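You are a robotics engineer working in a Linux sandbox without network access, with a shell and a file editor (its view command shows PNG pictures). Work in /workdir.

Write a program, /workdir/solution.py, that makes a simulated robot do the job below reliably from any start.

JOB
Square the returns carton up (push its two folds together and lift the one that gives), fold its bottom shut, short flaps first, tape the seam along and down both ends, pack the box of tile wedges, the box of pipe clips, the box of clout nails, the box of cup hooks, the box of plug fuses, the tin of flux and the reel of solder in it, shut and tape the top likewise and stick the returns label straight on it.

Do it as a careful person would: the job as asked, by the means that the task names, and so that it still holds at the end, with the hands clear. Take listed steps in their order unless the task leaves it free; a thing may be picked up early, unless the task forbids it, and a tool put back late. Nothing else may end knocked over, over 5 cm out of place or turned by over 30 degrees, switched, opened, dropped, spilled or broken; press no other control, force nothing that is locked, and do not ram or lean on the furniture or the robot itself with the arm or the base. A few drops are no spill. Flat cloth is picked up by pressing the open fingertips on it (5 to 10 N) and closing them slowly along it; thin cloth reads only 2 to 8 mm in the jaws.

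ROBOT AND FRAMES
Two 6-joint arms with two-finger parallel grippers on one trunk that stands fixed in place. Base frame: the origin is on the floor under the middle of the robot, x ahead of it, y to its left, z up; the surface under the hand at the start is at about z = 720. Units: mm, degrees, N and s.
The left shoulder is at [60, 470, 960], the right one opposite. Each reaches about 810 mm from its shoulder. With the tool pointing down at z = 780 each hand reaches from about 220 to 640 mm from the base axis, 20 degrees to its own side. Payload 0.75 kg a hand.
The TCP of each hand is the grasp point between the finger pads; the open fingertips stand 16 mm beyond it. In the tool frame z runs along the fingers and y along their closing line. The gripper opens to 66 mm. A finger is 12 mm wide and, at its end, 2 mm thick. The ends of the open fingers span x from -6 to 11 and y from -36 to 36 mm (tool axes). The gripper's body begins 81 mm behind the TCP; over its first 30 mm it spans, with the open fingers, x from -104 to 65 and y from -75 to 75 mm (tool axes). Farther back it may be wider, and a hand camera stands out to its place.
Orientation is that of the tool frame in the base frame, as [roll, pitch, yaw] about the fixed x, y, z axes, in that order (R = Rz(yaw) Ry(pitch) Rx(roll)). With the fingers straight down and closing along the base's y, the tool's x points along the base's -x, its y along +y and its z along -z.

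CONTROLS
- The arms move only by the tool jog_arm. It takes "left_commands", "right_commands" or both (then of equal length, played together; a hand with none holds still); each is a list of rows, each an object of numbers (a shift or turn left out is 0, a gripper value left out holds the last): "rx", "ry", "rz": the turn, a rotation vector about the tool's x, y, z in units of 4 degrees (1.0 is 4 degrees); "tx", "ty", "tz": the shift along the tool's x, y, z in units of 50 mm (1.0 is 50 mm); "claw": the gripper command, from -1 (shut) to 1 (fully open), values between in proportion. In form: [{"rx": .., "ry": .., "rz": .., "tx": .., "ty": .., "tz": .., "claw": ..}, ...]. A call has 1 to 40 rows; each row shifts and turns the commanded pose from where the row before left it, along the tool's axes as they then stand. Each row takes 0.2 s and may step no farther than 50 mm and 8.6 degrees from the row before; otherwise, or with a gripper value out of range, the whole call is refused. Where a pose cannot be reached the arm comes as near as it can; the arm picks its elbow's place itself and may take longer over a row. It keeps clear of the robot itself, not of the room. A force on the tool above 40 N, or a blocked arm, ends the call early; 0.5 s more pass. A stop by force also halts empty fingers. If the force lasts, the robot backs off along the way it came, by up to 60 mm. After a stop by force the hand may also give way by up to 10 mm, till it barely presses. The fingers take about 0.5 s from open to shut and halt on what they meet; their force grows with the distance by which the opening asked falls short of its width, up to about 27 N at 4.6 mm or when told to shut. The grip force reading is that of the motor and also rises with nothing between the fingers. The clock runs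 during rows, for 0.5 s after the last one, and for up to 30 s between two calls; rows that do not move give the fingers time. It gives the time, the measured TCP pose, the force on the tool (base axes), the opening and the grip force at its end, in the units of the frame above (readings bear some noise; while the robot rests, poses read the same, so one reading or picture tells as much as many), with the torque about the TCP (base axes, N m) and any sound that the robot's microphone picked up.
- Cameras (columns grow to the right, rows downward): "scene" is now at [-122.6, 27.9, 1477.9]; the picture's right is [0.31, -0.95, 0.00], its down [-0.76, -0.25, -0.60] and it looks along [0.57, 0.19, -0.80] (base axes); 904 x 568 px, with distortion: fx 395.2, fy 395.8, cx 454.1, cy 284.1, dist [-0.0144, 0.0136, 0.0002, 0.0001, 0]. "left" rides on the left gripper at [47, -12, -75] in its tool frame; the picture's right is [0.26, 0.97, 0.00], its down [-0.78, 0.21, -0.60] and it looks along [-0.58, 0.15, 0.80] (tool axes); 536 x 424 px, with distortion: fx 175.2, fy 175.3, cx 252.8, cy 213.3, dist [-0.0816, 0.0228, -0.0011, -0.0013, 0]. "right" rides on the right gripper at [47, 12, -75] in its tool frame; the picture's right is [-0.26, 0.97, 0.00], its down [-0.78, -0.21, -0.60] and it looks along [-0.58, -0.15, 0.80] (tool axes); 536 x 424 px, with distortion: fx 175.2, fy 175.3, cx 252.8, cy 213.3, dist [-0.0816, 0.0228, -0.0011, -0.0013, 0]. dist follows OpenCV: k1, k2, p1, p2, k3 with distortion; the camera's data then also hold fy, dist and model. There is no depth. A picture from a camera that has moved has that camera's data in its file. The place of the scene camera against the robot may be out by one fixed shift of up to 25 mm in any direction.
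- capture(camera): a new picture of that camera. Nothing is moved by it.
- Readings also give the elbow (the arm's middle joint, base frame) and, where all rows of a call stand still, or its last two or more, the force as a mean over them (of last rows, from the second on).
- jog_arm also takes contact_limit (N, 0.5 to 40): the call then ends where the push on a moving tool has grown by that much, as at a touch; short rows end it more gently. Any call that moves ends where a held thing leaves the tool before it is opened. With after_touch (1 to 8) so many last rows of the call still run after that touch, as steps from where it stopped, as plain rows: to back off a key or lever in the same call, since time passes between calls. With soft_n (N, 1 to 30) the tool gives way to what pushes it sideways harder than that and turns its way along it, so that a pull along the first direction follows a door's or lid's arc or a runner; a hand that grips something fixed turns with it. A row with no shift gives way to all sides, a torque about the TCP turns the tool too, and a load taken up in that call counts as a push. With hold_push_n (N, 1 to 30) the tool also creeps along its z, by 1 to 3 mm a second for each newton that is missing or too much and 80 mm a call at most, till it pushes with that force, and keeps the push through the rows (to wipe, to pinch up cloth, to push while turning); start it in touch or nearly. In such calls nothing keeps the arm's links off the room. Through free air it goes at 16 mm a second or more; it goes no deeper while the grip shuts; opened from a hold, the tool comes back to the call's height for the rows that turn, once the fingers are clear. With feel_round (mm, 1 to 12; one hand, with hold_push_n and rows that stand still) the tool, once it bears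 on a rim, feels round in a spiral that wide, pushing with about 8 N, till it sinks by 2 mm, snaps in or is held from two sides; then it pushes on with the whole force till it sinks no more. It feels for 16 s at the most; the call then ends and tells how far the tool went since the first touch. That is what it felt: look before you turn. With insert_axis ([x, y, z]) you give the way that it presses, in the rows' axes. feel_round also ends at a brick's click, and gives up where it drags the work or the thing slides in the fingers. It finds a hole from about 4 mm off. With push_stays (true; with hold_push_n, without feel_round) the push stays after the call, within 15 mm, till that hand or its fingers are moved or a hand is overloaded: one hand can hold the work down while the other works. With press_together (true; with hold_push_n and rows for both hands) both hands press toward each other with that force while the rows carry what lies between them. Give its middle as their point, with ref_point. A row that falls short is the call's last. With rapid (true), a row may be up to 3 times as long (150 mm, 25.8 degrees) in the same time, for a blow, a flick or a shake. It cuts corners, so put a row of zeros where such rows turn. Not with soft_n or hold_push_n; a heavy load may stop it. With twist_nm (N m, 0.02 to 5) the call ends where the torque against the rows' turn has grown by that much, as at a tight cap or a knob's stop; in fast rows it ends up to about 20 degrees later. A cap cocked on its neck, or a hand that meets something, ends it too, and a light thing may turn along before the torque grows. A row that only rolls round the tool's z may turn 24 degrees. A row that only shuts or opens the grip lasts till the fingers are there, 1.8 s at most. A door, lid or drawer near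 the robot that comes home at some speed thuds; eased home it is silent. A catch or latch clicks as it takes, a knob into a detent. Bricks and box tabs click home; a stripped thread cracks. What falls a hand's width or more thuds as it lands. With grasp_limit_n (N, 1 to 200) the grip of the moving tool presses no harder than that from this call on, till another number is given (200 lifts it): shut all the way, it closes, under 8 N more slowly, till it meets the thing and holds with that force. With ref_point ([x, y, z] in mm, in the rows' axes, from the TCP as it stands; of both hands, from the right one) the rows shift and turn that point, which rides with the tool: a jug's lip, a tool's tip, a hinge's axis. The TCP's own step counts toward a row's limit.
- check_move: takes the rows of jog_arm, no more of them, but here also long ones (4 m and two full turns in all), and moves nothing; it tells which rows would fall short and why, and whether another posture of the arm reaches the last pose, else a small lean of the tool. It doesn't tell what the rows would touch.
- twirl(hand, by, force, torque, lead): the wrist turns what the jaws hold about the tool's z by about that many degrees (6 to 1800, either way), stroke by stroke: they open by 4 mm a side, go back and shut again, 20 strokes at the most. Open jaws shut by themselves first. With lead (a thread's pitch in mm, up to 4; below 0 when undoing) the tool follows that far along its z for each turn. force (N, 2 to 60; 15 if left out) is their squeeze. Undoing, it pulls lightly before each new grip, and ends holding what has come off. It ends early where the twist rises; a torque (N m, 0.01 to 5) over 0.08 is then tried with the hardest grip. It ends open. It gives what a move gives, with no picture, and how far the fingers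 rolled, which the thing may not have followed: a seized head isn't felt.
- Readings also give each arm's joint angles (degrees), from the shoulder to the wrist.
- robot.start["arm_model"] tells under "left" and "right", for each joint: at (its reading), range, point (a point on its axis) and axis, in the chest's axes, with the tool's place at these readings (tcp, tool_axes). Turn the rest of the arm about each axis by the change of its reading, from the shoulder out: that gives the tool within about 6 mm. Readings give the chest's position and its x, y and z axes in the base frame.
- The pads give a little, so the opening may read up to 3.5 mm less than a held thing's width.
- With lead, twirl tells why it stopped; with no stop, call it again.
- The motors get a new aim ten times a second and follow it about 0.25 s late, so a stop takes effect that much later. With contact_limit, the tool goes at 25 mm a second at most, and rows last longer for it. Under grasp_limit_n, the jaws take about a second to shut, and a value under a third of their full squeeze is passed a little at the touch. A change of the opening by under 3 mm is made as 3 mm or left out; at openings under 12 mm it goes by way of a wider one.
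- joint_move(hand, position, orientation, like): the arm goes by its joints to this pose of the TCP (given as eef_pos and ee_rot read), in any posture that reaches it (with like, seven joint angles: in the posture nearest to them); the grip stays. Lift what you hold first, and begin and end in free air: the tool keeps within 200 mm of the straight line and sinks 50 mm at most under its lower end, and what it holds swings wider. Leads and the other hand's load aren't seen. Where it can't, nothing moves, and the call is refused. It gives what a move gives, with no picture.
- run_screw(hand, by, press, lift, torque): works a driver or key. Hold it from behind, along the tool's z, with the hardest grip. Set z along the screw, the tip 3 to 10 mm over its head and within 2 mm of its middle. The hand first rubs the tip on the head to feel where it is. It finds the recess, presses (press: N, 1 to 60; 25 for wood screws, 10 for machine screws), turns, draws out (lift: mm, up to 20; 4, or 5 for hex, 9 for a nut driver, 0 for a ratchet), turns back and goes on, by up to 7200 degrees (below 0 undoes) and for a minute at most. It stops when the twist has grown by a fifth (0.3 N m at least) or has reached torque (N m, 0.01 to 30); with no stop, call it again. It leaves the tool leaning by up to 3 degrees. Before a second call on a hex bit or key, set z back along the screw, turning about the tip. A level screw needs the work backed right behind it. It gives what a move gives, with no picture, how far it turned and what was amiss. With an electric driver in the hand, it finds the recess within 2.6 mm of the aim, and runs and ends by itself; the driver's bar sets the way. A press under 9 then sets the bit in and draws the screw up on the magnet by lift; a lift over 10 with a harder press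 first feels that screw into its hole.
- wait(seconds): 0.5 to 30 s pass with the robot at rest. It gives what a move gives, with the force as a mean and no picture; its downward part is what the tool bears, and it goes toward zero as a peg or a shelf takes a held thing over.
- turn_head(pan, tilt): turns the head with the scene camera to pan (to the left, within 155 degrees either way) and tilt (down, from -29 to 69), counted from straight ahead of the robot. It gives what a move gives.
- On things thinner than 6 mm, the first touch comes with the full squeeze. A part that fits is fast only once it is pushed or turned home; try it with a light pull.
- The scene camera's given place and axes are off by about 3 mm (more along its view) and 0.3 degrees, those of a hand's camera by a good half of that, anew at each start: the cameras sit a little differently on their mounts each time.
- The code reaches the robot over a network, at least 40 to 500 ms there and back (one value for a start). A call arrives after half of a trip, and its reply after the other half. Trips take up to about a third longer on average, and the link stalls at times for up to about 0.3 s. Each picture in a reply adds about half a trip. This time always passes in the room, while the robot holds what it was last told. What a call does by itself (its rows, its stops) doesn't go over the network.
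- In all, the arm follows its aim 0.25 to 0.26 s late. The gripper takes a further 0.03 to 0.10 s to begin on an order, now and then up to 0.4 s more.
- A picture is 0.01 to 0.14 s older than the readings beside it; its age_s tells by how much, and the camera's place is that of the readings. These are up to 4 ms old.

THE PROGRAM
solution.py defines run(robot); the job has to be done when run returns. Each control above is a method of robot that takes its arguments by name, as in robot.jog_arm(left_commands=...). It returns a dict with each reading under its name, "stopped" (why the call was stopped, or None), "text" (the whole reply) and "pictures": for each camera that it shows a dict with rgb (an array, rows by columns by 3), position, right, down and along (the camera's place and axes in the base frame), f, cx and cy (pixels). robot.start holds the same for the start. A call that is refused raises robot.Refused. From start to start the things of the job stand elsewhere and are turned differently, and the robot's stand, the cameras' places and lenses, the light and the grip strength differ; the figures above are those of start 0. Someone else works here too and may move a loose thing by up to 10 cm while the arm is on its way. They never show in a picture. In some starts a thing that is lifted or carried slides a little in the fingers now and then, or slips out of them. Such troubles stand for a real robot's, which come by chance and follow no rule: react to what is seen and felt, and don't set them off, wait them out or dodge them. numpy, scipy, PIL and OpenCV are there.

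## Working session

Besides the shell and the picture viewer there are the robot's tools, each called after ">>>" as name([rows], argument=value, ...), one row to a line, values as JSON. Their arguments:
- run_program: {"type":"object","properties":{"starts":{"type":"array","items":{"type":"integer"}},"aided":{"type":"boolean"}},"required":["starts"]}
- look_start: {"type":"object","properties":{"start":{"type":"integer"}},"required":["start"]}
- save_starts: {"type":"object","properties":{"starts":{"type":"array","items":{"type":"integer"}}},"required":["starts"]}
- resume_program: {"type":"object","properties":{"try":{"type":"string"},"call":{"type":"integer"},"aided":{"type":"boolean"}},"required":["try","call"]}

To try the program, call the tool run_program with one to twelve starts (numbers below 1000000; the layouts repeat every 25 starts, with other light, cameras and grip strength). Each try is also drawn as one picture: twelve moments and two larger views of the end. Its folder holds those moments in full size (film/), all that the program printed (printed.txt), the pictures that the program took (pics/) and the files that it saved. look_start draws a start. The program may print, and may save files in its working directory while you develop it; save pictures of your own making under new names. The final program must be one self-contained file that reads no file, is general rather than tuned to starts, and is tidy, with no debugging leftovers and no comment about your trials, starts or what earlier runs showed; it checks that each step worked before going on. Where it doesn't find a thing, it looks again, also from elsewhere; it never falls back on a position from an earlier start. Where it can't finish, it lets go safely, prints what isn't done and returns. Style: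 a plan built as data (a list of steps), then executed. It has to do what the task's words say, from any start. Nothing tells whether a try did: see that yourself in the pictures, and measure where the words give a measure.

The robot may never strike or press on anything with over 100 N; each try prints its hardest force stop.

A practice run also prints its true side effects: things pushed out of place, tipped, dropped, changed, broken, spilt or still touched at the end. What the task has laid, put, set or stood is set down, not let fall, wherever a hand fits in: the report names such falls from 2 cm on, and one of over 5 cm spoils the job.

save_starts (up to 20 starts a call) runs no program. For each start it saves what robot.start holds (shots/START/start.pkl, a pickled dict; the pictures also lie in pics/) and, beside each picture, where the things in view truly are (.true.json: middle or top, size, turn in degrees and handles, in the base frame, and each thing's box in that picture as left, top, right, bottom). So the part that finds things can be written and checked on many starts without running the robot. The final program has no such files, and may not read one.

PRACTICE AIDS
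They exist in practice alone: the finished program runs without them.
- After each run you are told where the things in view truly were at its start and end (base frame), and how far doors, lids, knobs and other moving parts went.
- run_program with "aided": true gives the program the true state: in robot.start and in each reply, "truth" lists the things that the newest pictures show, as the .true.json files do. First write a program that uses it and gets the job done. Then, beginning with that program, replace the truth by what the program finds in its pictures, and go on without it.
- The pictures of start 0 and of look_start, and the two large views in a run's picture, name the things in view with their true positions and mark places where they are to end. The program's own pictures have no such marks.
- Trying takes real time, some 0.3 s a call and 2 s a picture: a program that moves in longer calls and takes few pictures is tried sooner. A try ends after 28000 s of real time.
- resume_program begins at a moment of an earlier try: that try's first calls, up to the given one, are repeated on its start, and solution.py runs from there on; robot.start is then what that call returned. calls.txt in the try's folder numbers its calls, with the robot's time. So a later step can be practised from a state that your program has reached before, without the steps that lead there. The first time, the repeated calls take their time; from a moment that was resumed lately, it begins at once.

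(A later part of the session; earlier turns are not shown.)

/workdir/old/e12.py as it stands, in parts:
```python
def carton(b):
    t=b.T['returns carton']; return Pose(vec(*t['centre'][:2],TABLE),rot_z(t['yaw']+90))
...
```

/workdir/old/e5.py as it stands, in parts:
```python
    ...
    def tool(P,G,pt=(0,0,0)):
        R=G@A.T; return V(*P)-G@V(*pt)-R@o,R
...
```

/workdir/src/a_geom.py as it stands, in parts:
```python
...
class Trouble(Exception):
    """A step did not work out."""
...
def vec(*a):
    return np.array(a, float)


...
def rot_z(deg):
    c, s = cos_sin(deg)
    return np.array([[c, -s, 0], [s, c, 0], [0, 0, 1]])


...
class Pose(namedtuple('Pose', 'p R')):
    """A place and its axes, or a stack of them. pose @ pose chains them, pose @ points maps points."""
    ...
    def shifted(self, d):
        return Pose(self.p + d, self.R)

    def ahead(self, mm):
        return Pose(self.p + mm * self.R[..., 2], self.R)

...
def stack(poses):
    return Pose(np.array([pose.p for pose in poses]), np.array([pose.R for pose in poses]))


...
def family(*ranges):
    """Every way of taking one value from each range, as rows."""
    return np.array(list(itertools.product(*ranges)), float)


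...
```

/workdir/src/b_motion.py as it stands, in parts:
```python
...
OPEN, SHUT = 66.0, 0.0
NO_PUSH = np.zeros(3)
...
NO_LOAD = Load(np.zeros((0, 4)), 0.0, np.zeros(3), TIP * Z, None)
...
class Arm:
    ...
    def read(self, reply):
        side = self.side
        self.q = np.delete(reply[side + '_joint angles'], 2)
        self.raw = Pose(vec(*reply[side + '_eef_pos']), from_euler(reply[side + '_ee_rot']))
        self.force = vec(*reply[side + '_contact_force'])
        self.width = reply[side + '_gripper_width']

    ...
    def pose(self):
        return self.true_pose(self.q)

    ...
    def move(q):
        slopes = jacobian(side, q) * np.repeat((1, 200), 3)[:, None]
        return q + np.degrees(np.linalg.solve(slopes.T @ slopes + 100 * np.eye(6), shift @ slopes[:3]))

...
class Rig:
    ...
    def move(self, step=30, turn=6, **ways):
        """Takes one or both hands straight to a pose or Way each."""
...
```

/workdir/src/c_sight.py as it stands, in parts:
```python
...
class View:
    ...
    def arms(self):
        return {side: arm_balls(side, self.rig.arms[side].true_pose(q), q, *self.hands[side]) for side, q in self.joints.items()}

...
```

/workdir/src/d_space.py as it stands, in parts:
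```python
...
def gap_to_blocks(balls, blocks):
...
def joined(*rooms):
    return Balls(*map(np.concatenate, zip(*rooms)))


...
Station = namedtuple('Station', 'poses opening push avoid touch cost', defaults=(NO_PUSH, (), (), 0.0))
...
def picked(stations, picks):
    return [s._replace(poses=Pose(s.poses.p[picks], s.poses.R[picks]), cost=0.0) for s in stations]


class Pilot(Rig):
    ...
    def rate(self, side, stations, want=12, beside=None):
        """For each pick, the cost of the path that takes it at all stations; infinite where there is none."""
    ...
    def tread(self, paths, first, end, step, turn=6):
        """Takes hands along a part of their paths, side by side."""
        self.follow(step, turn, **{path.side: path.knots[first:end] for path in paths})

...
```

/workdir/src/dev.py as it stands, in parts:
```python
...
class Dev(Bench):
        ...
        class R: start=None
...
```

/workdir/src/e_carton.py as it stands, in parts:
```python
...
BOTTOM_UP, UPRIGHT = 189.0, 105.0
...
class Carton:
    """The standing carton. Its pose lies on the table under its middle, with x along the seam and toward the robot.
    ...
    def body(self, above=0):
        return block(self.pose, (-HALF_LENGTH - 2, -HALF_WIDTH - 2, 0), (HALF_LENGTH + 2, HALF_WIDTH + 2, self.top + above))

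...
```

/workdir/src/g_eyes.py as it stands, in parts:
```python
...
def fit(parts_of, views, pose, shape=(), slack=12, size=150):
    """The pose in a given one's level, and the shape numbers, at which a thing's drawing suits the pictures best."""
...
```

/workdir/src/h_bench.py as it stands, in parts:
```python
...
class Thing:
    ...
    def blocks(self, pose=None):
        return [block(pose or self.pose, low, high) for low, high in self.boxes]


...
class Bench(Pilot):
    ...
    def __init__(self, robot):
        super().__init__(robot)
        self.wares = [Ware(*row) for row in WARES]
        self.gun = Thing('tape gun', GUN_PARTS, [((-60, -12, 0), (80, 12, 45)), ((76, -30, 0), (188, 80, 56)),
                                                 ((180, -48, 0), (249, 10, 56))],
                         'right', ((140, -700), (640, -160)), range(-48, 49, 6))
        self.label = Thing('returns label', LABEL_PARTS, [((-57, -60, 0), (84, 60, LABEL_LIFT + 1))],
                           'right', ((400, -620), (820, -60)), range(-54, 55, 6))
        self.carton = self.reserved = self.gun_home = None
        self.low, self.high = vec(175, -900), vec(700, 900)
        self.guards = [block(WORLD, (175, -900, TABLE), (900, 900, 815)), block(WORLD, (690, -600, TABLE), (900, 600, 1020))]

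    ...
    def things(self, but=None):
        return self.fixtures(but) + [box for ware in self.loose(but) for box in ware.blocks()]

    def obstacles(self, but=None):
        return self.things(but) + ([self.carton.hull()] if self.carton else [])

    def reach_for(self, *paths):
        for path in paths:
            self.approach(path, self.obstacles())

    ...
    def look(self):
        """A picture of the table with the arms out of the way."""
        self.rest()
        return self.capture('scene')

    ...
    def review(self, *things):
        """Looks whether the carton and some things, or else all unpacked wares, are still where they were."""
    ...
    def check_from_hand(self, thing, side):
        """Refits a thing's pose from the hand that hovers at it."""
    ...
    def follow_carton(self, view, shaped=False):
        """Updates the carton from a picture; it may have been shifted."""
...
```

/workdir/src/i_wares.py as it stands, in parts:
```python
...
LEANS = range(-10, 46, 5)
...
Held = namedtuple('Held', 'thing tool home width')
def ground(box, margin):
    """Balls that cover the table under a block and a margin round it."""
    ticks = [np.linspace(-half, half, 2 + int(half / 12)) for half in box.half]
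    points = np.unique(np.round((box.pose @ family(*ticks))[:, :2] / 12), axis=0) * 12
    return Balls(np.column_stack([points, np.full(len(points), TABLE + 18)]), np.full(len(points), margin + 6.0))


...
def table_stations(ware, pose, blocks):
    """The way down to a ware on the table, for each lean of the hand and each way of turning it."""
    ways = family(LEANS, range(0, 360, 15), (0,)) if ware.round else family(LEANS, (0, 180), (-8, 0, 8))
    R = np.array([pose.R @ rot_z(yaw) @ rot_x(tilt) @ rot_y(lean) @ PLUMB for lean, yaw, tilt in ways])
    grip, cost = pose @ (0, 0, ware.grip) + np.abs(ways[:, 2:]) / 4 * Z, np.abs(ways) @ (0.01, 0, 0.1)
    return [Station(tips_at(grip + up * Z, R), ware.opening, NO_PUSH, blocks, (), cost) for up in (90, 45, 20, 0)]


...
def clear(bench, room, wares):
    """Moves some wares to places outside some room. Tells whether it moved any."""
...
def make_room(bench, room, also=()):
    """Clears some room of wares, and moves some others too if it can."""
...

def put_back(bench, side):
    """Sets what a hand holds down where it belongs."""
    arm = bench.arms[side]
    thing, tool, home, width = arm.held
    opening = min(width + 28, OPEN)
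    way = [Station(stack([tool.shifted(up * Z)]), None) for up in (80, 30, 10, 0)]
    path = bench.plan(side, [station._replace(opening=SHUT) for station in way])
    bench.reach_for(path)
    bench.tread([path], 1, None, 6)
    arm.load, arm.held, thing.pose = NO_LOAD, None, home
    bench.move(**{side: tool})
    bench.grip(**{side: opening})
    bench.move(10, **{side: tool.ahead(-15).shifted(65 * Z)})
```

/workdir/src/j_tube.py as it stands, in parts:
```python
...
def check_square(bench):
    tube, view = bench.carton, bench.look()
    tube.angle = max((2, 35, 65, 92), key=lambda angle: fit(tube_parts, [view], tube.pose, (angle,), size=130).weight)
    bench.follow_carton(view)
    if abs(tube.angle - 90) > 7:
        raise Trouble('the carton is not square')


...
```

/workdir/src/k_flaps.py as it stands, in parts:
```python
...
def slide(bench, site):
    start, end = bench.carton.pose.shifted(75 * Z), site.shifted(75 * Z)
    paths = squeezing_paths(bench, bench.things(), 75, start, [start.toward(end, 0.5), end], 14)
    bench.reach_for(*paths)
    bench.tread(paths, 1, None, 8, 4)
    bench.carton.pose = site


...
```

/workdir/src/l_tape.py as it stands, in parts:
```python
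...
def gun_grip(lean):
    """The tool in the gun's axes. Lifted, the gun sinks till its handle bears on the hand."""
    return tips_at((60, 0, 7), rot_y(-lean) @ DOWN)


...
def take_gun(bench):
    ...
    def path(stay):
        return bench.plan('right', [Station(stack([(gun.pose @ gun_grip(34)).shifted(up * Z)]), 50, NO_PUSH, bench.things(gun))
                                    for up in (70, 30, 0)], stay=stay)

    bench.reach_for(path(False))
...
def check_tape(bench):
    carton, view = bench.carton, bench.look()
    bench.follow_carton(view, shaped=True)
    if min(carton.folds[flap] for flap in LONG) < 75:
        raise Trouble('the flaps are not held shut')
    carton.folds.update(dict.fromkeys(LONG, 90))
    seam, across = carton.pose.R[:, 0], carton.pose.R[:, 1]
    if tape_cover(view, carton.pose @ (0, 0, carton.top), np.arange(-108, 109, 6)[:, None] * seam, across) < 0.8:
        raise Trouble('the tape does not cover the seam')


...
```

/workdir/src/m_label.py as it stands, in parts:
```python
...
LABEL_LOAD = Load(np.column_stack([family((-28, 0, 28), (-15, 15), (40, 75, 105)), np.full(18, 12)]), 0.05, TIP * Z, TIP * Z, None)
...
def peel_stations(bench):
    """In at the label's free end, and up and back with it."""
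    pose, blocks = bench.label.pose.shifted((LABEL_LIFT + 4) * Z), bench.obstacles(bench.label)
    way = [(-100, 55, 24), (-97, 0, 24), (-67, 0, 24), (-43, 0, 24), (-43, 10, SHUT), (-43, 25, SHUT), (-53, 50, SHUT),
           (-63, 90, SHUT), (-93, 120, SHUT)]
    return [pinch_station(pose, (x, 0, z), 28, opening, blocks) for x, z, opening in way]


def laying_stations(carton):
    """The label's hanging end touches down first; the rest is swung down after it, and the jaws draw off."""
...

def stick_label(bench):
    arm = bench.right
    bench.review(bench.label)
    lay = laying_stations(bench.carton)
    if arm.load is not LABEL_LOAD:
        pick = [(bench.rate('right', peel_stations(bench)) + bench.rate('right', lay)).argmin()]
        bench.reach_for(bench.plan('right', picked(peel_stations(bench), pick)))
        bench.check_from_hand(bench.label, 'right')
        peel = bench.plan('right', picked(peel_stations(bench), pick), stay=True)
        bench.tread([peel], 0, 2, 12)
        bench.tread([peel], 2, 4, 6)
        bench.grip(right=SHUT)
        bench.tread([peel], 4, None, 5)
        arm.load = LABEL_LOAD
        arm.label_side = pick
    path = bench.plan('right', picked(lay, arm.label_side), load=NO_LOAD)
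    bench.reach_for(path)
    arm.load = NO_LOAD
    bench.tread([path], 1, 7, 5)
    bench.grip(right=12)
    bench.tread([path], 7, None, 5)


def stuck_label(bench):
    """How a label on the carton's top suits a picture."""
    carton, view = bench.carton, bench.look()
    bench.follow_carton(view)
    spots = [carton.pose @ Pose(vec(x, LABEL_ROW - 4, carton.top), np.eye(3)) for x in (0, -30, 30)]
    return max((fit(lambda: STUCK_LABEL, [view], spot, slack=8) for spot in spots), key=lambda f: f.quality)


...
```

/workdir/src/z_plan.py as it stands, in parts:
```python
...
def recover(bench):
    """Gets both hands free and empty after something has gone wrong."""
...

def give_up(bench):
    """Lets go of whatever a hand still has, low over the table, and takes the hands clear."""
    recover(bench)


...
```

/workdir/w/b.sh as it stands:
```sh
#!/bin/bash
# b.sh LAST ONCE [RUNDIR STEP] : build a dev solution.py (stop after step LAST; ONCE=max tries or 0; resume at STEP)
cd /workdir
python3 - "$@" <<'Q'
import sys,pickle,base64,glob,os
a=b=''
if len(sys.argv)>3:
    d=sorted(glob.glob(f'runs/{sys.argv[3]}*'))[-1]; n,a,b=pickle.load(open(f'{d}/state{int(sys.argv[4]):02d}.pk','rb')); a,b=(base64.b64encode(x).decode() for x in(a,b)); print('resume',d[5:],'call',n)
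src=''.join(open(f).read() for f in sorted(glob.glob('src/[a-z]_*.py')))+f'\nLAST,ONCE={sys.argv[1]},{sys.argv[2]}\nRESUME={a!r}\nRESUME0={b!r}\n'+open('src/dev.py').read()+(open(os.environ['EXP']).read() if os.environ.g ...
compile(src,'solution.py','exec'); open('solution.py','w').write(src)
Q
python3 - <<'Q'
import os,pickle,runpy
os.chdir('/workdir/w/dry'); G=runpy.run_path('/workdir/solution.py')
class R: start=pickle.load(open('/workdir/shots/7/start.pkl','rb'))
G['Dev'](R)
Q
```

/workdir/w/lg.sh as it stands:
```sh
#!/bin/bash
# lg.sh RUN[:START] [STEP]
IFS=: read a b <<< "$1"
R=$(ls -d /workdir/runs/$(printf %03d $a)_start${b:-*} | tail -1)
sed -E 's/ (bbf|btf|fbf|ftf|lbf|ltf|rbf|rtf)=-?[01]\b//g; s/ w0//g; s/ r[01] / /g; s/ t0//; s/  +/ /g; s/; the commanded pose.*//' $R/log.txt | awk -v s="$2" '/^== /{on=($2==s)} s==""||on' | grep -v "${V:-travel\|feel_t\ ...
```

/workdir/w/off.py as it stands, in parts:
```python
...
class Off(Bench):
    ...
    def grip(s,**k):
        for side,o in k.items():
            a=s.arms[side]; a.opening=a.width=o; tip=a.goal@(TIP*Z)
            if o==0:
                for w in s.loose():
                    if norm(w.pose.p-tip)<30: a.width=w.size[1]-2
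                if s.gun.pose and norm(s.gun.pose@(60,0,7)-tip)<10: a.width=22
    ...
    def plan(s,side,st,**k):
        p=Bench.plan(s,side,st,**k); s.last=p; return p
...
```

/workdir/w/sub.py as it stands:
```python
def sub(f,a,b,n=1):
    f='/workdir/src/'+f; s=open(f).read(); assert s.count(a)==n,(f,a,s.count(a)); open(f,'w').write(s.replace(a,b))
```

```bash
cd /workdir; python3 - <<'Q'
exec(open('/workdir/w/sub.py').read())
sub('l_tape.py','''        return bench.plan('right', [Station(stack([(gun.pose @ gun_grip(34)).shifted(up * Z)]), 50, NO_PUSH, bench.things(gun))
                                    for up in (70, 30, 0)], stay=stay)
''','''        return bench.plan('right', [swivelled(gun.pose @ gun_grip(34), up * Z, 50, bench.things(gun))
                                    for up in (70, 50, 30, 15, 0)], stay=stay)
''')
sub('i_wares.py','''    way = [Station(stack([tool.shifted(up * Z)]), None) for up in (80, 30, 10, 0)]
    path = bench.plan(side, [station._replace(opening=SHUT) for station in way])
    bench.reach_for(path)
    bench.tread([path], 1, None, 6)
    arm.load, arm.held, thing.pose = NO_LOAD, None, home
    bench.move(**{side: tool})
    bench.grip(**{side: opening})
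    bench.move(10, **{side: tool.ahead(-15).shifted(65 * Z)})''','''    down = [swivelled(tool, up * Z, SHUT) for up in (80, 55, 30, 15, 0)]
    path = bench.plan(side, down + [swivelled(tool, f * (65 * Z - 15 * tool.R[:, 2]), opening) for f in (0.25, 0.5, 0.75, 1)])
    bench.reach_for(path)
    bench.tread([path], 1, 5, 6)
    arm.load, arm.held, thing.pose = NO_LOAD, None, home
    bench.tread([path], 4, 5, 6)
    bench.grip(**{side: opening})
    bench.tread([path], 5, None, 10)''')
sub('i_wares.py','''def put_back(bench, side):''','''def swivelled(tool, shift, opening, blocks=()):
    """A shifted tool pose that may swivel a little, to keep the wrist off its straight posture."""
    yaws = vec(0, 3, -3, 6, -6)
    return Station(stack([Pose(tool.p + shift, rot_z(yaw) @ tool.R) for yaw in yaws]), opening, NO_PUSH, blocks, (), np.abs(yaws) / 5)


def put_back(bench, side):''')
sub('m_label.py','''def stick_label(bench):
    arm = bench.right
    bench.review(bench.label)
    lay = laying_stations(bench.carton)
    if arm.load is not LABEL_LOAD:
        pick = [(bench.rate('right', peel_stations(bench)) + bench.rate('right', lay)).argmin()]
        bench.reach_for(bench.plan('right', picked(peel_stations(bench), pick)))
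        bench.check_from_hand(bench.label, 'right')
        peel = bench.plan('right', picked(peel_stations(bench), pick), stay=True)
        bench.tread([peel], 0, 2, 12)
        bench.tread([peel], 2, 4, 6)
        bench.grip(right=SHUT)
        bench.tread([peel], 4, None, 5)
        arm.load = LABEL_LOAD
        arm.label_side = pick
    path = bench.plan('right', picked(lay, arm.label_side), load=NO_LOAD)
    bench.reach_for(path)
''','''def way_to_label(bench):
    """The right hand's path to peel the label, turned so that it can lay it too; None if the carton is in the way."""
    stations = peel_stations(bench)
    rates = bench.rate('right', stations) + bench.rate('right', laying_stations(bench.carton))
    bench.label_grip = [rates.argmin()]
    path = rates.min() < math.inf and bench.plan('right', picked(stations, bench.label_grip))
    return path if path and path.room > 8 else None


def peel_label(bench):
    bench.review(bench.label)
    for _ in range(2):
        if not way_to_label(bench):
            site = bench.carton.pose.shifted((0, 35, 0))
            make_room(bench, ground(Carton(site, UPRIGHT).body(), 15))
            slide(bench, site)
            bench.review(bench.label)
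    bench.reach_for(way_to_label(bench) or bench.plan('right', picked(peel_stations(bench), bench.label_grip)))
    bench.check_from_hand(bench.label, 'right')
    peel = bench.plan('right', picked(peel_stations(bench), bench.label_grip), stay=True)
    bench.tread([peel], 0, 2, 12)
    bench.tread([peel], 2, 4, 6)
    bench.grip(right=SHUT)
    bench.tread([peel], 4, None, 5)
    bench.right.load = LABEL_LOAD


def stick_label(bench):
    arm = bench.right
    if arm.load is LABEL_LOAD:
        bench.follow_carton(bench.look())
    else:
        peel_label(bench)
    path = bench.plan('right', picked(laying_stations(bench.carton), bench.label_grip), load=NO_LOAD)
    bench.reach_for(path)
''')
sub('m_label.py','''            site = bench.carton.pose.shifted((0, 35, 0))
            make_room(bench, ground(Carton(site, UPRIGHT).body(), 15))
            slide(bench, site)
''','''            slide(bench, bench.carton.pose.shifted((0, 35, 0)))
''')
sub('h_bench.py','self.carton = self.reserved = self.gun_home = None','self.carton = self.reserved = self.gun_home = self.label_grip = None')
sub('l_tape.py','< 0.8:\n        raise Trouble(\'the tape does not cover','< 0.92:\n        raise Trouble(\'the tape does not cover')
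Q
cat src/g_eyes.py; w/lg.sh 83:5 3 | grep -v "^[0-9]* square"
```

```text
# ---------------------------------------------------------------- finding things

TABLE_GRID = grid(vec(300, -420, TABLE), np.arange(0, 750, 8)[:, None] * Y, np.arange(0, 380, 8)[:, None] * X)


def table_colour(views):
    colours = np.concatenate([sample(view.rgb, view.project(TABLE_GRID)).reshape(-1, 3) for view in views]).astype(float)
    grey = colours[colours.max(1) < 1.4 * colours.min(1)]
    return np.median(grey[grey[:, 1] > 0.55 * np.percentile(grey[:, 1], 90)], 0)


def unhidden(view):
    """Which pixels of a picture show neither the arms nor the robot's slab."""
    height, width = view.rgb.shape[:2]
    ground = view.on_level(np.mgrid[2:width:4, 2:height:4].T, SLAB.pose.p[2] + SLAB.half[2])
    free = (ground[..., 0] > SLAB.pose.p[0] + SLAB.half[0] + 4) | (view.pose.p[0] > 175)
    free = cv2.resize(free.astype(np.uint8), (width, height), interpolation=cv2.INTER_NEAREST)
    for side, (centres, radii) in view.arms.items():
        local = view.pose.local(centres)
        sizes = view.matrix[0, 0] * (radii + 4) * np.linalg.norm(local, axis=1) / np.maximum(local[:, 2], 1) ** 2
        some = slice(2 * len(FINGER) if side == view.camera else None)
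        for pixel, size in zip(view.project(centres)[some], sizes[some]):
            if pixel[0] > -999 and size < 200:
                cv2.circle(free, pixel.round().astype(int).tolist(), round(size), 0, -1)
    if view.camera in SIDES:
        free[int(0.8 * height):] = 0
    return free


class Samples:
    """The colours that a picture shows at some points."""

    def __init__(self, view, points):
        pixels = view.project(points)
        self.seen = sample(view.free, pixels, cv2.INTER_NEAREST).astype(np.float32)
        if view.screen:
            self.seen[screens(view.screen, view.pose.p, points)] = 0
        red, green, blue = np.moveaxis(np.log((sample(view.rgb, pixels) + np.float32(4)) / np.float32(view.white + 4)), -1, 0)
        self.red, self.blue, self.light = red - green, blue - green, (red + green + blue) / 3

    def unshaded(self, size):
        """A grid of samples with their brightness taken against the bare table, in squares of so many of them."""
        plain = (self.seen > 0) & (np.hypot(self.red, self.blue) < 0.25)
        if size < len(plain):
            coarse = np.where(plain, self.light, -1)[::4, ::4]
            table = cv2.resize(ndimage.percentile_filter(coarse, 85, size // 4), plain.shape[::-1])
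        else:
            table = np.percentile(self.light[plain], 70) if plain.mean() > 0.05 else 0
        self.light -= np.clip(table, -1, 0.3)
        return self

    def likeness(self, name):
        paint = PAINTS[name]
        strength = (self.red * paint.red + self.blue * paint.blue) / (paint.red ** 2 + paint.blue ** 2 + 1e-9)
        strength = np.clip(strength, paint.weakest, paint.strongest)
        spread = 0.07 + 0.15 * np.hypot(self.red, self.blue) + 0.04 * np.maximum(-self.light, 0)
        off = np.hypot(self.red - strength * paint.red, self.blue - strength * paint.blue) / spread
        shade = (self.light - np.clip(self.light, paint.darkest, paint.lightest)) / 0.2
        return np.exp(-off ** 2 - shade ** 2)

    def evidence(self, name):
        """From 1 where the paint shows to -1 where something else does; 0 where nothing can be told."""
        if name is None:
            return 0 * self.seen
        if name in PAINTS:
            return self.seen * (2 * self.likeness(name) - 1)
        middle, span = SHADES[name]
        shade = (self.light - middle) / span
        if name == 'dark':
            shade = np.minimum(shade, 3.5 - 10 * np.hypot(self.red, self.blue))
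        return self.seen * np.clip(shade, -1, 1)


class Patch:
    """A picture redrawn as seen straight toward a spot, to hold drawings of a thing against."""

    def __init__(self, view, centre, radius, size):
        self.pose = Pose(view.pose.p, frame(centre - view.pose.p, x=view.pose.R[:, 0] + 0.01))
        depth = norm(centre - view.pose.p)
        span = min(radius / depth, 1.4)
        ticks = np.linspace(-span, span, size)[:, None] * depth
        self.samples = Samples(view, grid(centre, ticks * self.pose.R[:, 0], ticks * self.pose.R[:, 1])).unshaded(size)
        self.size, self.scale = size, (size - 1) / 2 / span
        self.names, self.maps = [None], self.samples.evidence(None).reshape(1, -1)

    def draw(self, parts, pose):
        canvas, eye = np.zeros((self.size, self.size), np.uint8), pose.local(self.pose.p)
        local = (self.pose.inverse() @ pose) @ np.concatenate([part.points for part in parts])
        pixels = (16 * (self.scale * local[:, :2] / np.maximum(local[:, 2:], 10) + (self.size - 1) / 2)).astype(np.int32)
        for paint, points, facing in parts:
            outline, pixels = pixels[:len(points)], pixels[len(points):]
            if paint not in self.names:
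                self.names.append(paint)
                self.maps = np.vstack([self.maps, self.samples.evidence(paint).ravel()])
            if facing is None or (eye - points[0]) @ facing > 0:
                cv2.fillConvexPoly(canvas, cv2.convexHull(outline), self.names.index(paint), shift=4)
        return canvas.ravel()

    def judge(self, parts, pose):
        """The evidence for a drawing, and how many of its pixels are in view, paint by paint."""
        canvas = self.draw(parts, pose)
        inside = np.flatnonzero(canvas)
        paints = canvas[inside]
        return np.array([np.bincount(paints, weights, len(self.names))[1:]
                         for weights in (self.maps[paints, inside], self.samples.seen.ravel()[inside], None)])


Fit = namedtuple('Fit', 'pose shape quality merit seen weight')


def patches_for(parts, views, pose, slack, size):
    """Patches that take in a thing, and the thing's radius."""
    points = pose @ np.concatenate([part.points for part in parts])
    centre = (points.min(0) + points.max(0)) / 2
    radius = np.linalg.norm(points - centre, axis=1).max()
    return [Patch(view, centre, 1.1 * radius + 2 * slack, size) for view in views], radius


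def verdict(patches, parts, pose, shape=()):
    """How well a drawing suits some patches: its quality goes by the worst paint and its merit by all of them.

    A paint that hardly shows counts for little, and the quality allows for those that show in patches only."""
    evidence, seen, total = np.array([patch.judge(parts, pose) for patch in patches]).swapaxes(0, 1)
    doubt = 0.04 * seen.sum() + 1
    marks = (evidence.sum(0) + doubt / 2) / (seen.sum(0) + doubt)
    return Fit(pose, tuple(shape), (marks + 0.45 * np.isin(patches[0].names[1:], PATCHY)).min(), marks.mean() + marks.min(),
               (seen.sum(1) / (total.sum(1) + 1)).max(), evidence.sum(1) @ [patch.scale ** -2 for patch in patches])


def fit(parts_of, views, pose, shape=(), slack=12, size=150):
    """The pose in a given one's level, and the shape numbers, at which a thing's drawing suits the pictures best."""
    patches, radius = patches_for(parts_of(*shape), views, pose, slack, size)

    def misfit(x):
        return -sum(patch.judge(parts_of(*x[3:]), pose @ slid(*x[:3]))[0].sum() for patch in patches)

    x = vec(0, 0, 0, *shape)
    for step in (slack, slack / 3):
        simplex = x + step * np.vstack([0 * x, np.diag([1, 1, 60 / radius] + [0.5] * len(shape))])
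        x = optimize.minimize(misfit, x, method='Nelder-Mead', options={'initial_simplex': simplex, 'xatol': 0.25, 'fatol': 1e9}).x
    return verdict(patches, parts_of(*x[3:]), pose @ slid(*x[:3]), x[3:])


def top_view(parts):
    """Spots of a thing as seen from above, and of the table round it: paint, x, y and height."""
    tops = [(part, cv2.convexHull(part.points[:, :2].astype(np.float32))) for part in parts
            if part.facing is None or part.facing[2] > 0]
    points = np.concatenate([part.points for part in parts])[:, :2]
    low, high = points.min(0), points.max(0)
    pitch = math.sqrt(np.prod(high - low) / 70)
    spots = []
    for x, y in itertools.product(*(np.linspace(a - 1.5 * pitch, b + 1.5 * pitch, round((b - a) / pitch) + 4)
                                    for a, b in zip(low, high))):
        depths = [cv2.pointPolygonTest(hull, (x, y), True) for _, hull in tops]
        over = [part for (part, _), depth in zip(tops, depths) if depth >= 0]
        if over and over[-1].paint:
            spots.append((over[-1].paint, x, y, over[-1].points[:, 2].max()))
        elif not over and -2 * pitch < max(depths) < -0.9 * pitch:
            spots.append(('table', x, y, 0))
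    return spots


def search(parts, views, low, high, yaws, count):
    """The poses between two corners of the table at which a thing's top fits the pictures best."""
    spots, cell = top_view(parts), 4
    border = math.ceil(max(math.hypot(x, y) for _, x, y, _ in spots) / cell)
    rows, columns = (math.ceil((b - a) / cell) for a, b in zip(low, high))
    plane = grid(vec(*low, TABLE), cell * np.arange(-border, columns + border)[:, None] * Y,
                 cell * np.arange(-border, rows + border)[:, None] * X)
    maps = {}
    for height in {spot[3] for spot in spots}:
        samples = [Samples(view, plane + height * Z).unshaded(36) for view in views]
        for paint in {spot[0] for spot in spots if spot[3] == height}:
            mean = sum(s.evidence(paint) for s in samples) / (0.5 + sum(s.seen for s in samples))
            maps[paint, height] = cv2.blur(mean, (2, 2)) * (0.25 if paint == 'table' else 1)
    scores = np.zeros((len(yaws), rows, columns), np.float32)
    for score, yaw in zip(scores, yaws):
        for paint, x, y, height in spots:
            i, j = border + np.round(rot_z(yaw)[:2, :2] @ (x, y) / cell).astype(int)
            score += maps[paint, height][i:i + rows, j:j + columns]
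    best = scores.max(0)
    peaks = sorted(np.argwhere(best == ndimage.maximum_filter(best, 9)).tolist(), key=lambda at: -best[at[0], at[1]])
    return [on_table(low[0] + cell * i, low[1] + cell * j, yaws[scores[:, i, j].argmax()]) for i, j in peaks[:count]]


def best_views(views, point, count):
    """The pictures that show a point most closely."""
    def detail(view):
        around = point + family((-25, 25), (-25, 25), (0,))
        steep = -unit(point - view.pose.p)[2]
        return Samples(view, around).seen.mean() ** 2 * steep * view.matrix[0, 0] / norm(point - view.pose.p)

    return sorted(views, key=detail)[-count:]
== 3 square the carton up n=84 t=252 cpu=74
 [85s] C 400,-37,722 y-97 bw=178
 carton 403,-38,-7 -> 403,-39,-7 0 q0.92
 felt left [-0.4 -1.4 0.4]
 felt right [ 0.4 1.5 -1.3]
 [106s] C 400,-44,722 y-98 rw=93
 carton 403,-39,-7 -> 407,-3,-7 -79 q0.87
!! square the carton up: the carton is not square
 [107s] C 400,-44,722 y-98 rw=93
 carton 407,-3,-7 -> 400,-48,-8 94 q0.89
 [119s] C 398,-54,722 y-97 rw=94
 carton 400,-48,-8 -> 397,-57,-8 -95 q0.89
```

```bash
cd /workdir; python3 - <<'Q'
exec(open('/workdir/w/sub.py').read())
sub('j_tube.py','''    tube.angle = max((2, 35, 65, 92), key=lambda angle: fit(tube_parts, [view], tube.pose, (angle,), size=130).weight)
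''','''    fits = [fit(tube_parts, [view], tube.pose.shifted(y * Y), (angle,), size=130) for angle, y in family((2, 35, 65, 92), (0, -40, 40))]
    seen = max(fits, key=lambda f: f.weight)
    tube.pose, tube.angle = seen.pose, abs(seen.shape[0])
''')
sub('z_plan.py','''    """Lets go of whatever a hand still has, low over the table, and takes the hands clear."""
    recover(bench)
''','''    """Lets go of whatever a hand still has, low over where it came from, and takes the hands clear."""
    recover(bench)
    with suppress(Trouble, bench.robot.Refused):
        if bench.right.load is LABEL_LOAD:
            return_label(bench)
        for side, arm in bench.arms.items():
            if arm.held:
                lower(bench, side)
    recover(bench)
''')
sub('z_plan.py','''def give_up(bench):''','''def lower(bench, side):
    """Sets what a hand holds down on the nearest free spot of the table."""
    arm = bench.arms[side]
    thing, tool, home, width = arm.held
    for shift in sorted(family(range(-150, 151, 30), range(-150, 151, 30), (0,)), key=norm)[1:]:
        footprint = joined(*(ground(box, 5) for box in thing.blocks(home.shifted(shift))))
        inside = np.all((footprint.centres[:, :2] > bench.low) & (footprint.centres[:, :2] < bench.high))
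        if inside and gap_to_blocks(footprint, bench.obstacles()) > 0:
            arm.held = Held(thing, tool.shifted(shift), home.shifted(shift), width)
            with suppress(OutOfReach):
                return put_back(bench, side)


def give_up(bench):''')
sub('m_label.py','''def stuck_label(bench):''','''def return_label(bench):
    """Leaves the label on its backing."""
    path = bench.plan('right', picked(peel_stations(bench)[::-1], bench.label_grip), load=NO_LOAD)
    bench.reach_for(path)
    bench.right.load = NO_LOAD
    bench.tread([path], 1, None, 6)


def stuck_label(bench):''')
Q
export OMP_NUM_THREADS=1 OPENBLAS_NUM_THREADS=1; time python3 w/off.py "range(25)" 0 | sort -n | sed -E 's/!(6|17):2\.[0-9] //g; s/p[0-9][lr][123]\.[0-9] //g'
```

```text
0 T4l3.1 K(30,0,-11)  | 811s 59pics cpu22
1 T2r3.1 T5l1.9 K(0,75,0) p0l4.3 p1l4.1  | 788s 59pics cpu24
2 T4l1.7 K(0,15,11) p1l4.4  | 765s 57pics cpu20
3 T0l1.3 T1l1.9 T5l3.0 K(15,45,-10)  | 841s 63pics cpu24
4 T0l1.4 T1l2.6 T2l2.2 K(-15,15,-2) p4l4.7  | 794s 61pics cpu22
5 T1l1.6 T4l2.2 D0  | 768s 60pics cpu20
6 T0l4.0 T5l1.7 K(15,0,-6)  | 777s 59pics cpu23
7 T1l1.8 T4r3.4  | 766s 59pics cpu20
8 T4r2.1 T5l2.4 T6r2.6  | 825s 63pics cpu24
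9 K(0,0,4) p1l4.2  | 750s 55pics cpu18
10 T1l1.5 T6r2.3 T4l3.2  | 781s 61pics cpu22
11 p1l4.2 p2l5.8  | 735s 55pics cpu17
12 T1l1.6 T3l2.0 D4  | 815s 62pics cpu20
13 T0l1.5 p2l5.6  | 752s 57pics cpu21
14 T2l1.3 K(15,0,-1) T1l3.3 p6l4.5  | 798s 60pics cpu20
15 T1l2.4 T4l2.4 K(0,0,-3)  | 783s 59pics cpu18
16 T0l1.8 D4  | 790s 60pics cpu18
17 T2l1.4  | 740s 57pics cpu18
18 T5l2.8  | 783s 59pics cpu18
19 T3l1.6 T4l2.2 D1 FAIL[1 clear the working room: a ware cannot be moved out of the way] | 58s 5pics cpu7
20 K(15,0,0)  | 767s 56pics cpu18
21 T6l1.1 K(30,45,-9)  | 807s 59pics cpu20
22 T1l1.7 p0l4.5  | 740s 57pics cpu17
23 T2l1.7 K(0,45,0) p1l4.1 p6l5.1  | 788s 58pics cpu19
24 T0l3.4 T1l3.1 D2 T2r4.2 K(-30,75,12) p4l4.2  | 888s 64pics cpu26
real	4m23.069s
user	8m3.469s
sys	0m13.468s
```

```bash
cd /workdir; export OMP_NUM_THREADS=1 OPENBLAS_NUM_THREADS=1; python3 w/dr.py 19 24 | cut -c1-100; w/b.sh 20 0
```

```text
19 T3l1.6 T4l2.2 D1 FAIL[1 clear the working room: a ware cannot be moved out of the way] | 58s 5pic
24 T0l3.4 T1l3.1 D2 T2r4.2 K(-30,75,12) p0l2.6 p1l3.4 p2r2.9 p3l2.8 p4l4.2 p5l2.5 p6l2.4 !17:2.7  | 
(294, 1050, 3)
```

View /workdir/w/m.jpg

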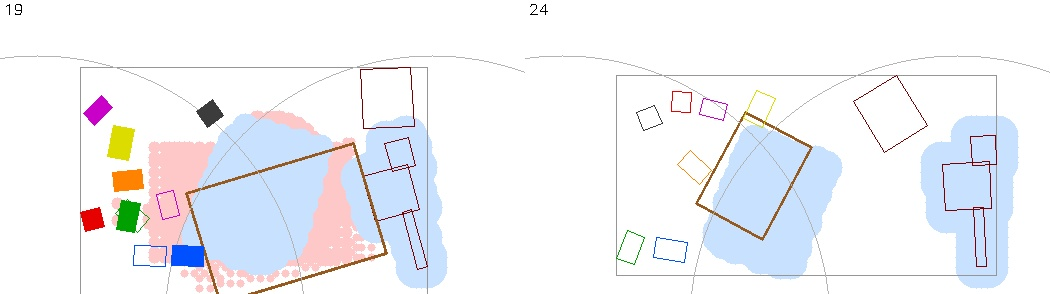

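```bash
cd /workdir; export OMP_NUM_THREADS=1 OPENBLAS_NUM_THREADS=1; python3 - <<'Q'
exec(open('/workdir/w/sub.py').read())
sub('i_wares.py','family(LEANS, (0, 180), (-8, 0, 8))','family(LEANS, (0, 180), range(-16, 17, 8))')
Q
python3 w/dr.py 19 3 | cut -c1-160; w/b.sh 20 0
```

```text
3 T0l1.3 T1l1.9 T5l3.0 K(15,45,-10) p0l2.6 p1l3.4 p2l2.1 p3l2.8 p4l3.0 p5l2.3 p6l2.8 !17:2.7  | 841s 63pics cpu23
19 T1l4.9 T3l2.2 T4l2.4 K(75,75,-16) p0l2.7 p1l3.1 p2l2.2 p3l2.6 p4l2.6 p5l2.1 p6l3.1 !17:2.7  | 850s 63pics cpu25
(294, 1050, 3)
```

>>> run_program(starts=[100,103,104,105,107,110,112,114,116,119,121,124], aided=true)

```text
start 100: the program ran to its end; ended at 1541 s after 442 calls; force stops 1, the hardest at 40 N; side effects: none; picture: runs/085_start100/film.png
truly, at the start (base frame, mm): returns carton middle [318.0, -11.0, 722.0], turned -79.0 degrees; box of tile wedges middle [567.0, 162.0, 738.0], turned 11.0 degrees; returns carton inside top [274.0, -20.0, 808.0], turned -79.0 degrees; box of pipe clips middle [280.0, 210.0, 737.0], turned 10.0 degrees; box of clout nails middle [457.0, 198.0, 736.0], turned 13.0 degrees; box of cup hooks middle [284.0, 342.0, 734.0], turned -62.0 degrees; box of plug fuses middle [534.0, -17.0, 731.0], turned -28.0 degrees; tin of flux middle [488.0, 361.0, 737.0], turned 29.0 degrees; reel of solder middle [594.0, 268.0, 734.0], turned -48.0 degrees; returns label middle [708.0, -230.0, 795.0], turned -99.0 degrees; returns carton back top flap middle [443.0, -159.0, 732.0], turned to 0.0 degrees (shut 90.0, open 0.0); returns carton back wall middle [351.0, -178.0, 732.0], turned to 178.0 degrees (shut 90.0, open 0.0); returns carton front top flap middle [410.0, 7.0, 722.0], turned to 0.0 degrees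 (shut 90.0, open 0.0); returns carton left top flap middle [399.0, 41.0, 729.0], turned to 0.0 degrees (shut 90.0, open 0.0); returns carton left wall middle [311.0, 23.0, 729.0], turned to 2.0 degrees (shut 90.0, open 0.0); returns carton back bottom flap middle [259.0, -196.0, 732.0], turned to 0.0 degrees (shut 90.0, open 0.0)
truly, at the end (base frame, mm): returns carton middle [459.0, 79.0, 772.0], turned -28.0 degrees; reel of solder middle [436.0, 31.0, 772.0], turned -55.0 degrees; returns label middle [408.0, -40.0, 825.0], turned -117.0 degrees; red tape gun middle [456.0, -399.0, 749.0], turned 17.0 degrees
truly, parts that move: returns carton back top flap turns from 90 (shut) to 0 (open) degrees: 0 at the start, -1.5 to 90.3 on the way, 90.1 at the end; returns carton back wall turns from 90 (shut) to 0 (open) degrees: 178 at the start, 45 to 178 on the way, 91.3 at the end; returns carton front top flap turns from 90 (shut) to 0 (open) degrees: 0 at the start, -0.1 to 90.3 on the way, 90.2 at the end; returns carton left top flap turns from 90 (shut) to 0 (open) degrees: 0 at the start, -0.1 to 142 on the way, 89.9 at the end; returns carton left wall turns from 90 (shut) to 0 (open) degrees: 2 at the start, 2 to 135 on the way, 88.7 at the end; returns carton back bottom flap turns from 90 (shut) to 0 (open) degrees: 0 at the start, -6.7 to 90.4 on the way, 90 at the end; returns carton left bottom flap turns from 90 (shut) to 0 (open) degrees: 0 at the start, 0 to 153.2 on the way, 89.7 at the end; returns carton front bottom flap turns from 90 (shut) to 0 (open) degrees: 0 at the start, -1.4 to 90.4 on the way, 90.1 at the end
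square the carton up: stopped in row 24 (right hand): the arm was blocked (hand on something outside); the commanded pose is now the measured one
square the carton up: the right hand has lost the fold
tape the bottom: the tape has not caught on the carton
done

start 103: the program ran to its end; ended at 299 s after 107 calls; force stops 1, the hardest at 41 N; side effects: none; picture: runs/085_start103/film.png
truly, at the start (base frame, mm): returns carton middle [363.0, -121.0, 722.0], turned -68.0 degrees; box of tile wedges middle [449.0, 102.0, 738.0], turned -177.0 degrees; returns carton inside top [321.0, -137.0, 808.0], turned -68.0 degrees; box of pipe clips middle [293.0, 108.0, 737.0], turned -24.0 degrees; box of clout nails middle [421.0, 309.0, 736.0], turned 18.0 degrees; box of cup hooks middle [321.0, 268.0, 734.0], turned -118.0 degrees; box of plug fuses middle [561.0, 236.0, 731.0], turned -153.0 degrees; tin of flux middle [541.0, -3.0, 737.0], turned -17.0 degrees; reel of solder middle [554.0, 100.0, 734.0], turned -3.0 degrees; returns label middle [716.0, -377.0, 795.0], turned -93.0 degrees; returns carton left wall middle [350.0, -88.0, 729.0], turned to 2.0 degrees (shut 90.0, open 0.0); returns carton left bottom flap middle [266.0, -122.0, 729.0], turned to 0.0 degrees (shut 90.0, open 0.0); returns carton front bottom flap middle [276.0, -156.0, 722.0], turned to 0.0 degrees (shut 90.0, open 0.0); returns carton left top flap middle [433.0, -54.0, 729.0], turned to 0.0 degrees (shut 90.0, open 0.0); returns carton front top flap middle [450.0, -85.0, 722.0], turned to 0.0 degrees (shut 90.0, open 0.0); returns carton back wall middle [426.0, -278.0, 732.0], turned to 178.0 degrees (shut 90.0, open 0.0)
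truly, at the end (base frame, mm): returns carton middle [363.0, -121.0, 722.0], turned -68.0 degrees; box of tile wedges middle [399.0, 192.0, 738.0], turned 140.0 degrees; returns carton inside top [321.0, -137.0, 808.0], turned -68.0 degrees; box of pipe clips middle [485.0, 212.0, 737.0], turned -62.0 degrees; box of clout nails middle [421.0, 309.0, 736.0], turned 18.0 degrees; box of cup hooks middle [321.0, 268.0, 734.0], turned -118.0 degrees; box of plug fuses middle [561.0, 236.0, 731.0], turned -153.0 degrees; tin of flux middle [540.0, -5.0, 737.0], turned -18.0 degrees; reel of solder middle [554.0, 100.0, 734.0], turned -3.0 degrees; returns label middle [716.0, -377.0, 795.0], turned -93.0 degrees; red tape gun middle [464.0, -481.0, 749.0], turned 18.0 degrees; returns carton back bottom flap middle [339.0, -313.0, 732.0], turned to 0.0 degrees (shut 90.0, open 0.0); returns carton back wall middle [426.0, -278.0, 732.0], turned to 178.0 degrees (shut 90.0, open 0.0); returns carton back top flap middle [513.0, -243.0, 732.0], turned to 0.0 degrees (shut 90.0, open 0.0)
truly, parts that move: returns carton left wall turns from 90 (shut) to 0 (open) degrees: 2 at the start, 2 to 2 on the way, 2 at the end; returns carton left bottom flap turns from 90 (shut) to 0 (open) degrees: 0 at the start, 0 to 0 on the way, 0 at the end; returns carton front bottom flap turns from 90 (shut) to 0 (open) degrees: 0 at the start, 0 to 0 on the way, 0 at the end; returns carton left top flap turns from 90 (shut) to 0 (open) degrees: 0 at the start, 0 to 0 on the way, 0 at the end; returns carton front top flap turns from 90 (shut) to 0 (open) degrees: 0 at the start, 0 to 0 on the way, 0 at the end; returns carton back wall turns from 90 (shut) to 0 (open) degrees: 178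 at the start, 178 to 178 on the way, 178 at the end; returns carton back bottom flap turns from 90 (shut) to 0 (open) degrees: 0 at the start, 0 to 0 on the way, 0 at the end; returns carton back top flap turns from 90 (shut) to 0 (open) degrees: 0 at the start, 0 to 0 on the way, 0 at the end
clear the working room: the grip has missed the box of pipe clips
clear the working room: the box of pipe clips is not where it was
clear the working room: stopped in row 10 (left hand): the force on the tool passed its limit at 41 N (the readings are from after the stop); the commanded pose is now the measured one
FAILED at 1

start 104: the program ran to its end; ended at 1484 s after 419 calls; force stops 0; side effects: none; picture: runs/085_start104/film.png
truly, at the start (base frame, mm): box of tile wedges middle [434.0, 237.0, 738.0], turned 15.0 degrees; returns carton inside top [372.0, 20.0, 808.0], turned -87.0 degrees; box of pipe clips middle [242.0, 204.0, 737.0], turned -85.0 degrees; box of clout nails middle [574.0, 207.0, 736.0], turned -58.0 degrees; box of cup hooks middle [289.0, 372.0, 734.0], turned -17.0 degrees; box of plug fuses middle [609.0, 60.0, 731.0], turned 175.0 degrees; tin of flux middle [596.0, 373.0, 737.0], turned -129.0 degrees; reel of solder middle [403.0, 365.0, 734.0], turned 169.0 degrees; returns label middle [677.0, -321.0, 795.0], turned -55.0 degrees; returns carton front bottom flap middle [323.0, 18.0, 722.0], turned to 0.0 degrees (shut 90.0, open 0.0); returns carton back bottom flap middle [332.0, -152.0, 732.0], turned to 0.0 degrees (shut 90.0, open 0.0); returns carton left bottom flap middle [325.0, 53.0, 729.0], turned to 0.0 degrees (shut 90.0, open 0.0); returns carton back wall middle [426.0, -147.0, 732.0],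 turned to 178.0 degrees (shut 90.0, open 0.0); returns carton left wall middle [415.0, 58.0, 729.0], turned to 2.0 degrees (shut 90.0, open 0.0); returns carton front top flap middle [511.0, 28.0, 722.0], turned to 0.0 degrees (shut 90.0, open 0.0); returns carton back top flap middle [520.0, -142.0, 732.0], turned to 0.0 degrees (shut 90.0, open 0.0)
truly, at the end (base frame, mm): returns carton middle [445.0, 28.0, 772.0], turned -27.0 degrees; reel of solder middle [428.0, -21.0, 767.0], turned 168.0 degrees; returns label middle [393.0, -91.0, 825.0], turned -116.0 degrees; red tape gun middle [416.0, -357.0, 749.0], turned 29.0 degrees; returns carton back wall middle [373.0, -130.0, 772.0], turned to 92.3 degrees (shut 90.0, open 0.0)
truly, parts that move: returns carton front bottom flap turns from 90 (shut) to 0 (open) degrees: 0 at the start, -1.4 to 90.3 on the way, 90 at the end; returns carton back bottom flap turns from 90 (shut) to 0 (open) degrees: 0 at the start, -6.3 to 90.4 on the way, 90 at the end; returns carton left bottom flap turns from 90 (shut) to 0 (open) degrees: 0 at the start, 0 to 152.3 on the way, 89.7 at the end; returns carton back wall turns from 90 (shut) to 0 (open) degrees: 178 at the start, 45 to 178 on the way, 92.3 at the end; returns carton left wall turns from 90 (shut) to 0 (open) degrees: 2 at the start, 2 to 135 on the way, 87.7 at the end; returns carton front top flap turns from 90 (shut) to 0 (open) degrees: 0 at the start, 0 to 90.3 on the way, 90.2 at the end; returns carton back top flap turns from 90 (shut) to 0 (open) degrees: 0 at the start, -0.7 to 90.3 on the way, 90.1 at the end; returns carton left top flap turns from 90 (shut) to 0 (open) degrees: 0 at the start, 0 to 147.7 on the way, 90 at the end
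clear the working room: the grip has missed the box of tile wedges
clear the working room: the box of tile wedges is not where it was
done

start 105: the program ran to its end; ended at 1258 s after 382 calls; force stops 0; side effects: none; picture: runs/085_start105/film.png
truly, at the start (base frame, mm): returns carton middle [400.0, -37.0, 722.0], turned -97.0 degrees; box of tile wedges middle [615.0, 43.0, 738.0], turned -129.0 degrees; returns carton inside top [356.0, -32.0, 808.0], turned -97.0 degrees; box of pipe clips middle [320.0, 167.0, 737.0], turned -139.0 degrees; box of clout nails middle [586.0, 309.0, 736.0], turned 122.0 degrees; box of cup hooks middle [317.0, 308.0, 734.0], turned -72.0 degrees; box of plug fuses middle [472.0, 145.0, 731.0], turned 38.0 degrees; tin of flux middle [469.0, 293.0, 737.0], turned 11.0 degrees; reel of solder middle [569.0, 188.0, 734.0], turned 49.0 degrees; returns label middle [695.0, -368.0, 795.0], turned -98.0 degrees; returns carton left bottom flap middle [315.0, 9.0, 729.0], turned to 0.0 degrees (shut 90.0, open 0.0); returns carton left wall middle [404.0, -3.0, 729.0], turned to 2.0 degrees (shut 90.0, open 0.0); returns carton front bottom flap middle [307.0, -26.0, 722.0], turned to 0.0 degrees (shut 90.0, open 0.0); returns carton back bottom flap middle [286.0, -194.0, 732.0], turned to 0.0 degrees (shut 90.0, open 0.0); returns carton left top flap middle [494.0, -14.0, 729.0], turned to 0.0 degrees (shut 90.0, open 0.0); returns carton back wall middle [379.0, -206.0, 732.0], turned to 178.0 degrees (shut 90.0, open 0.0)
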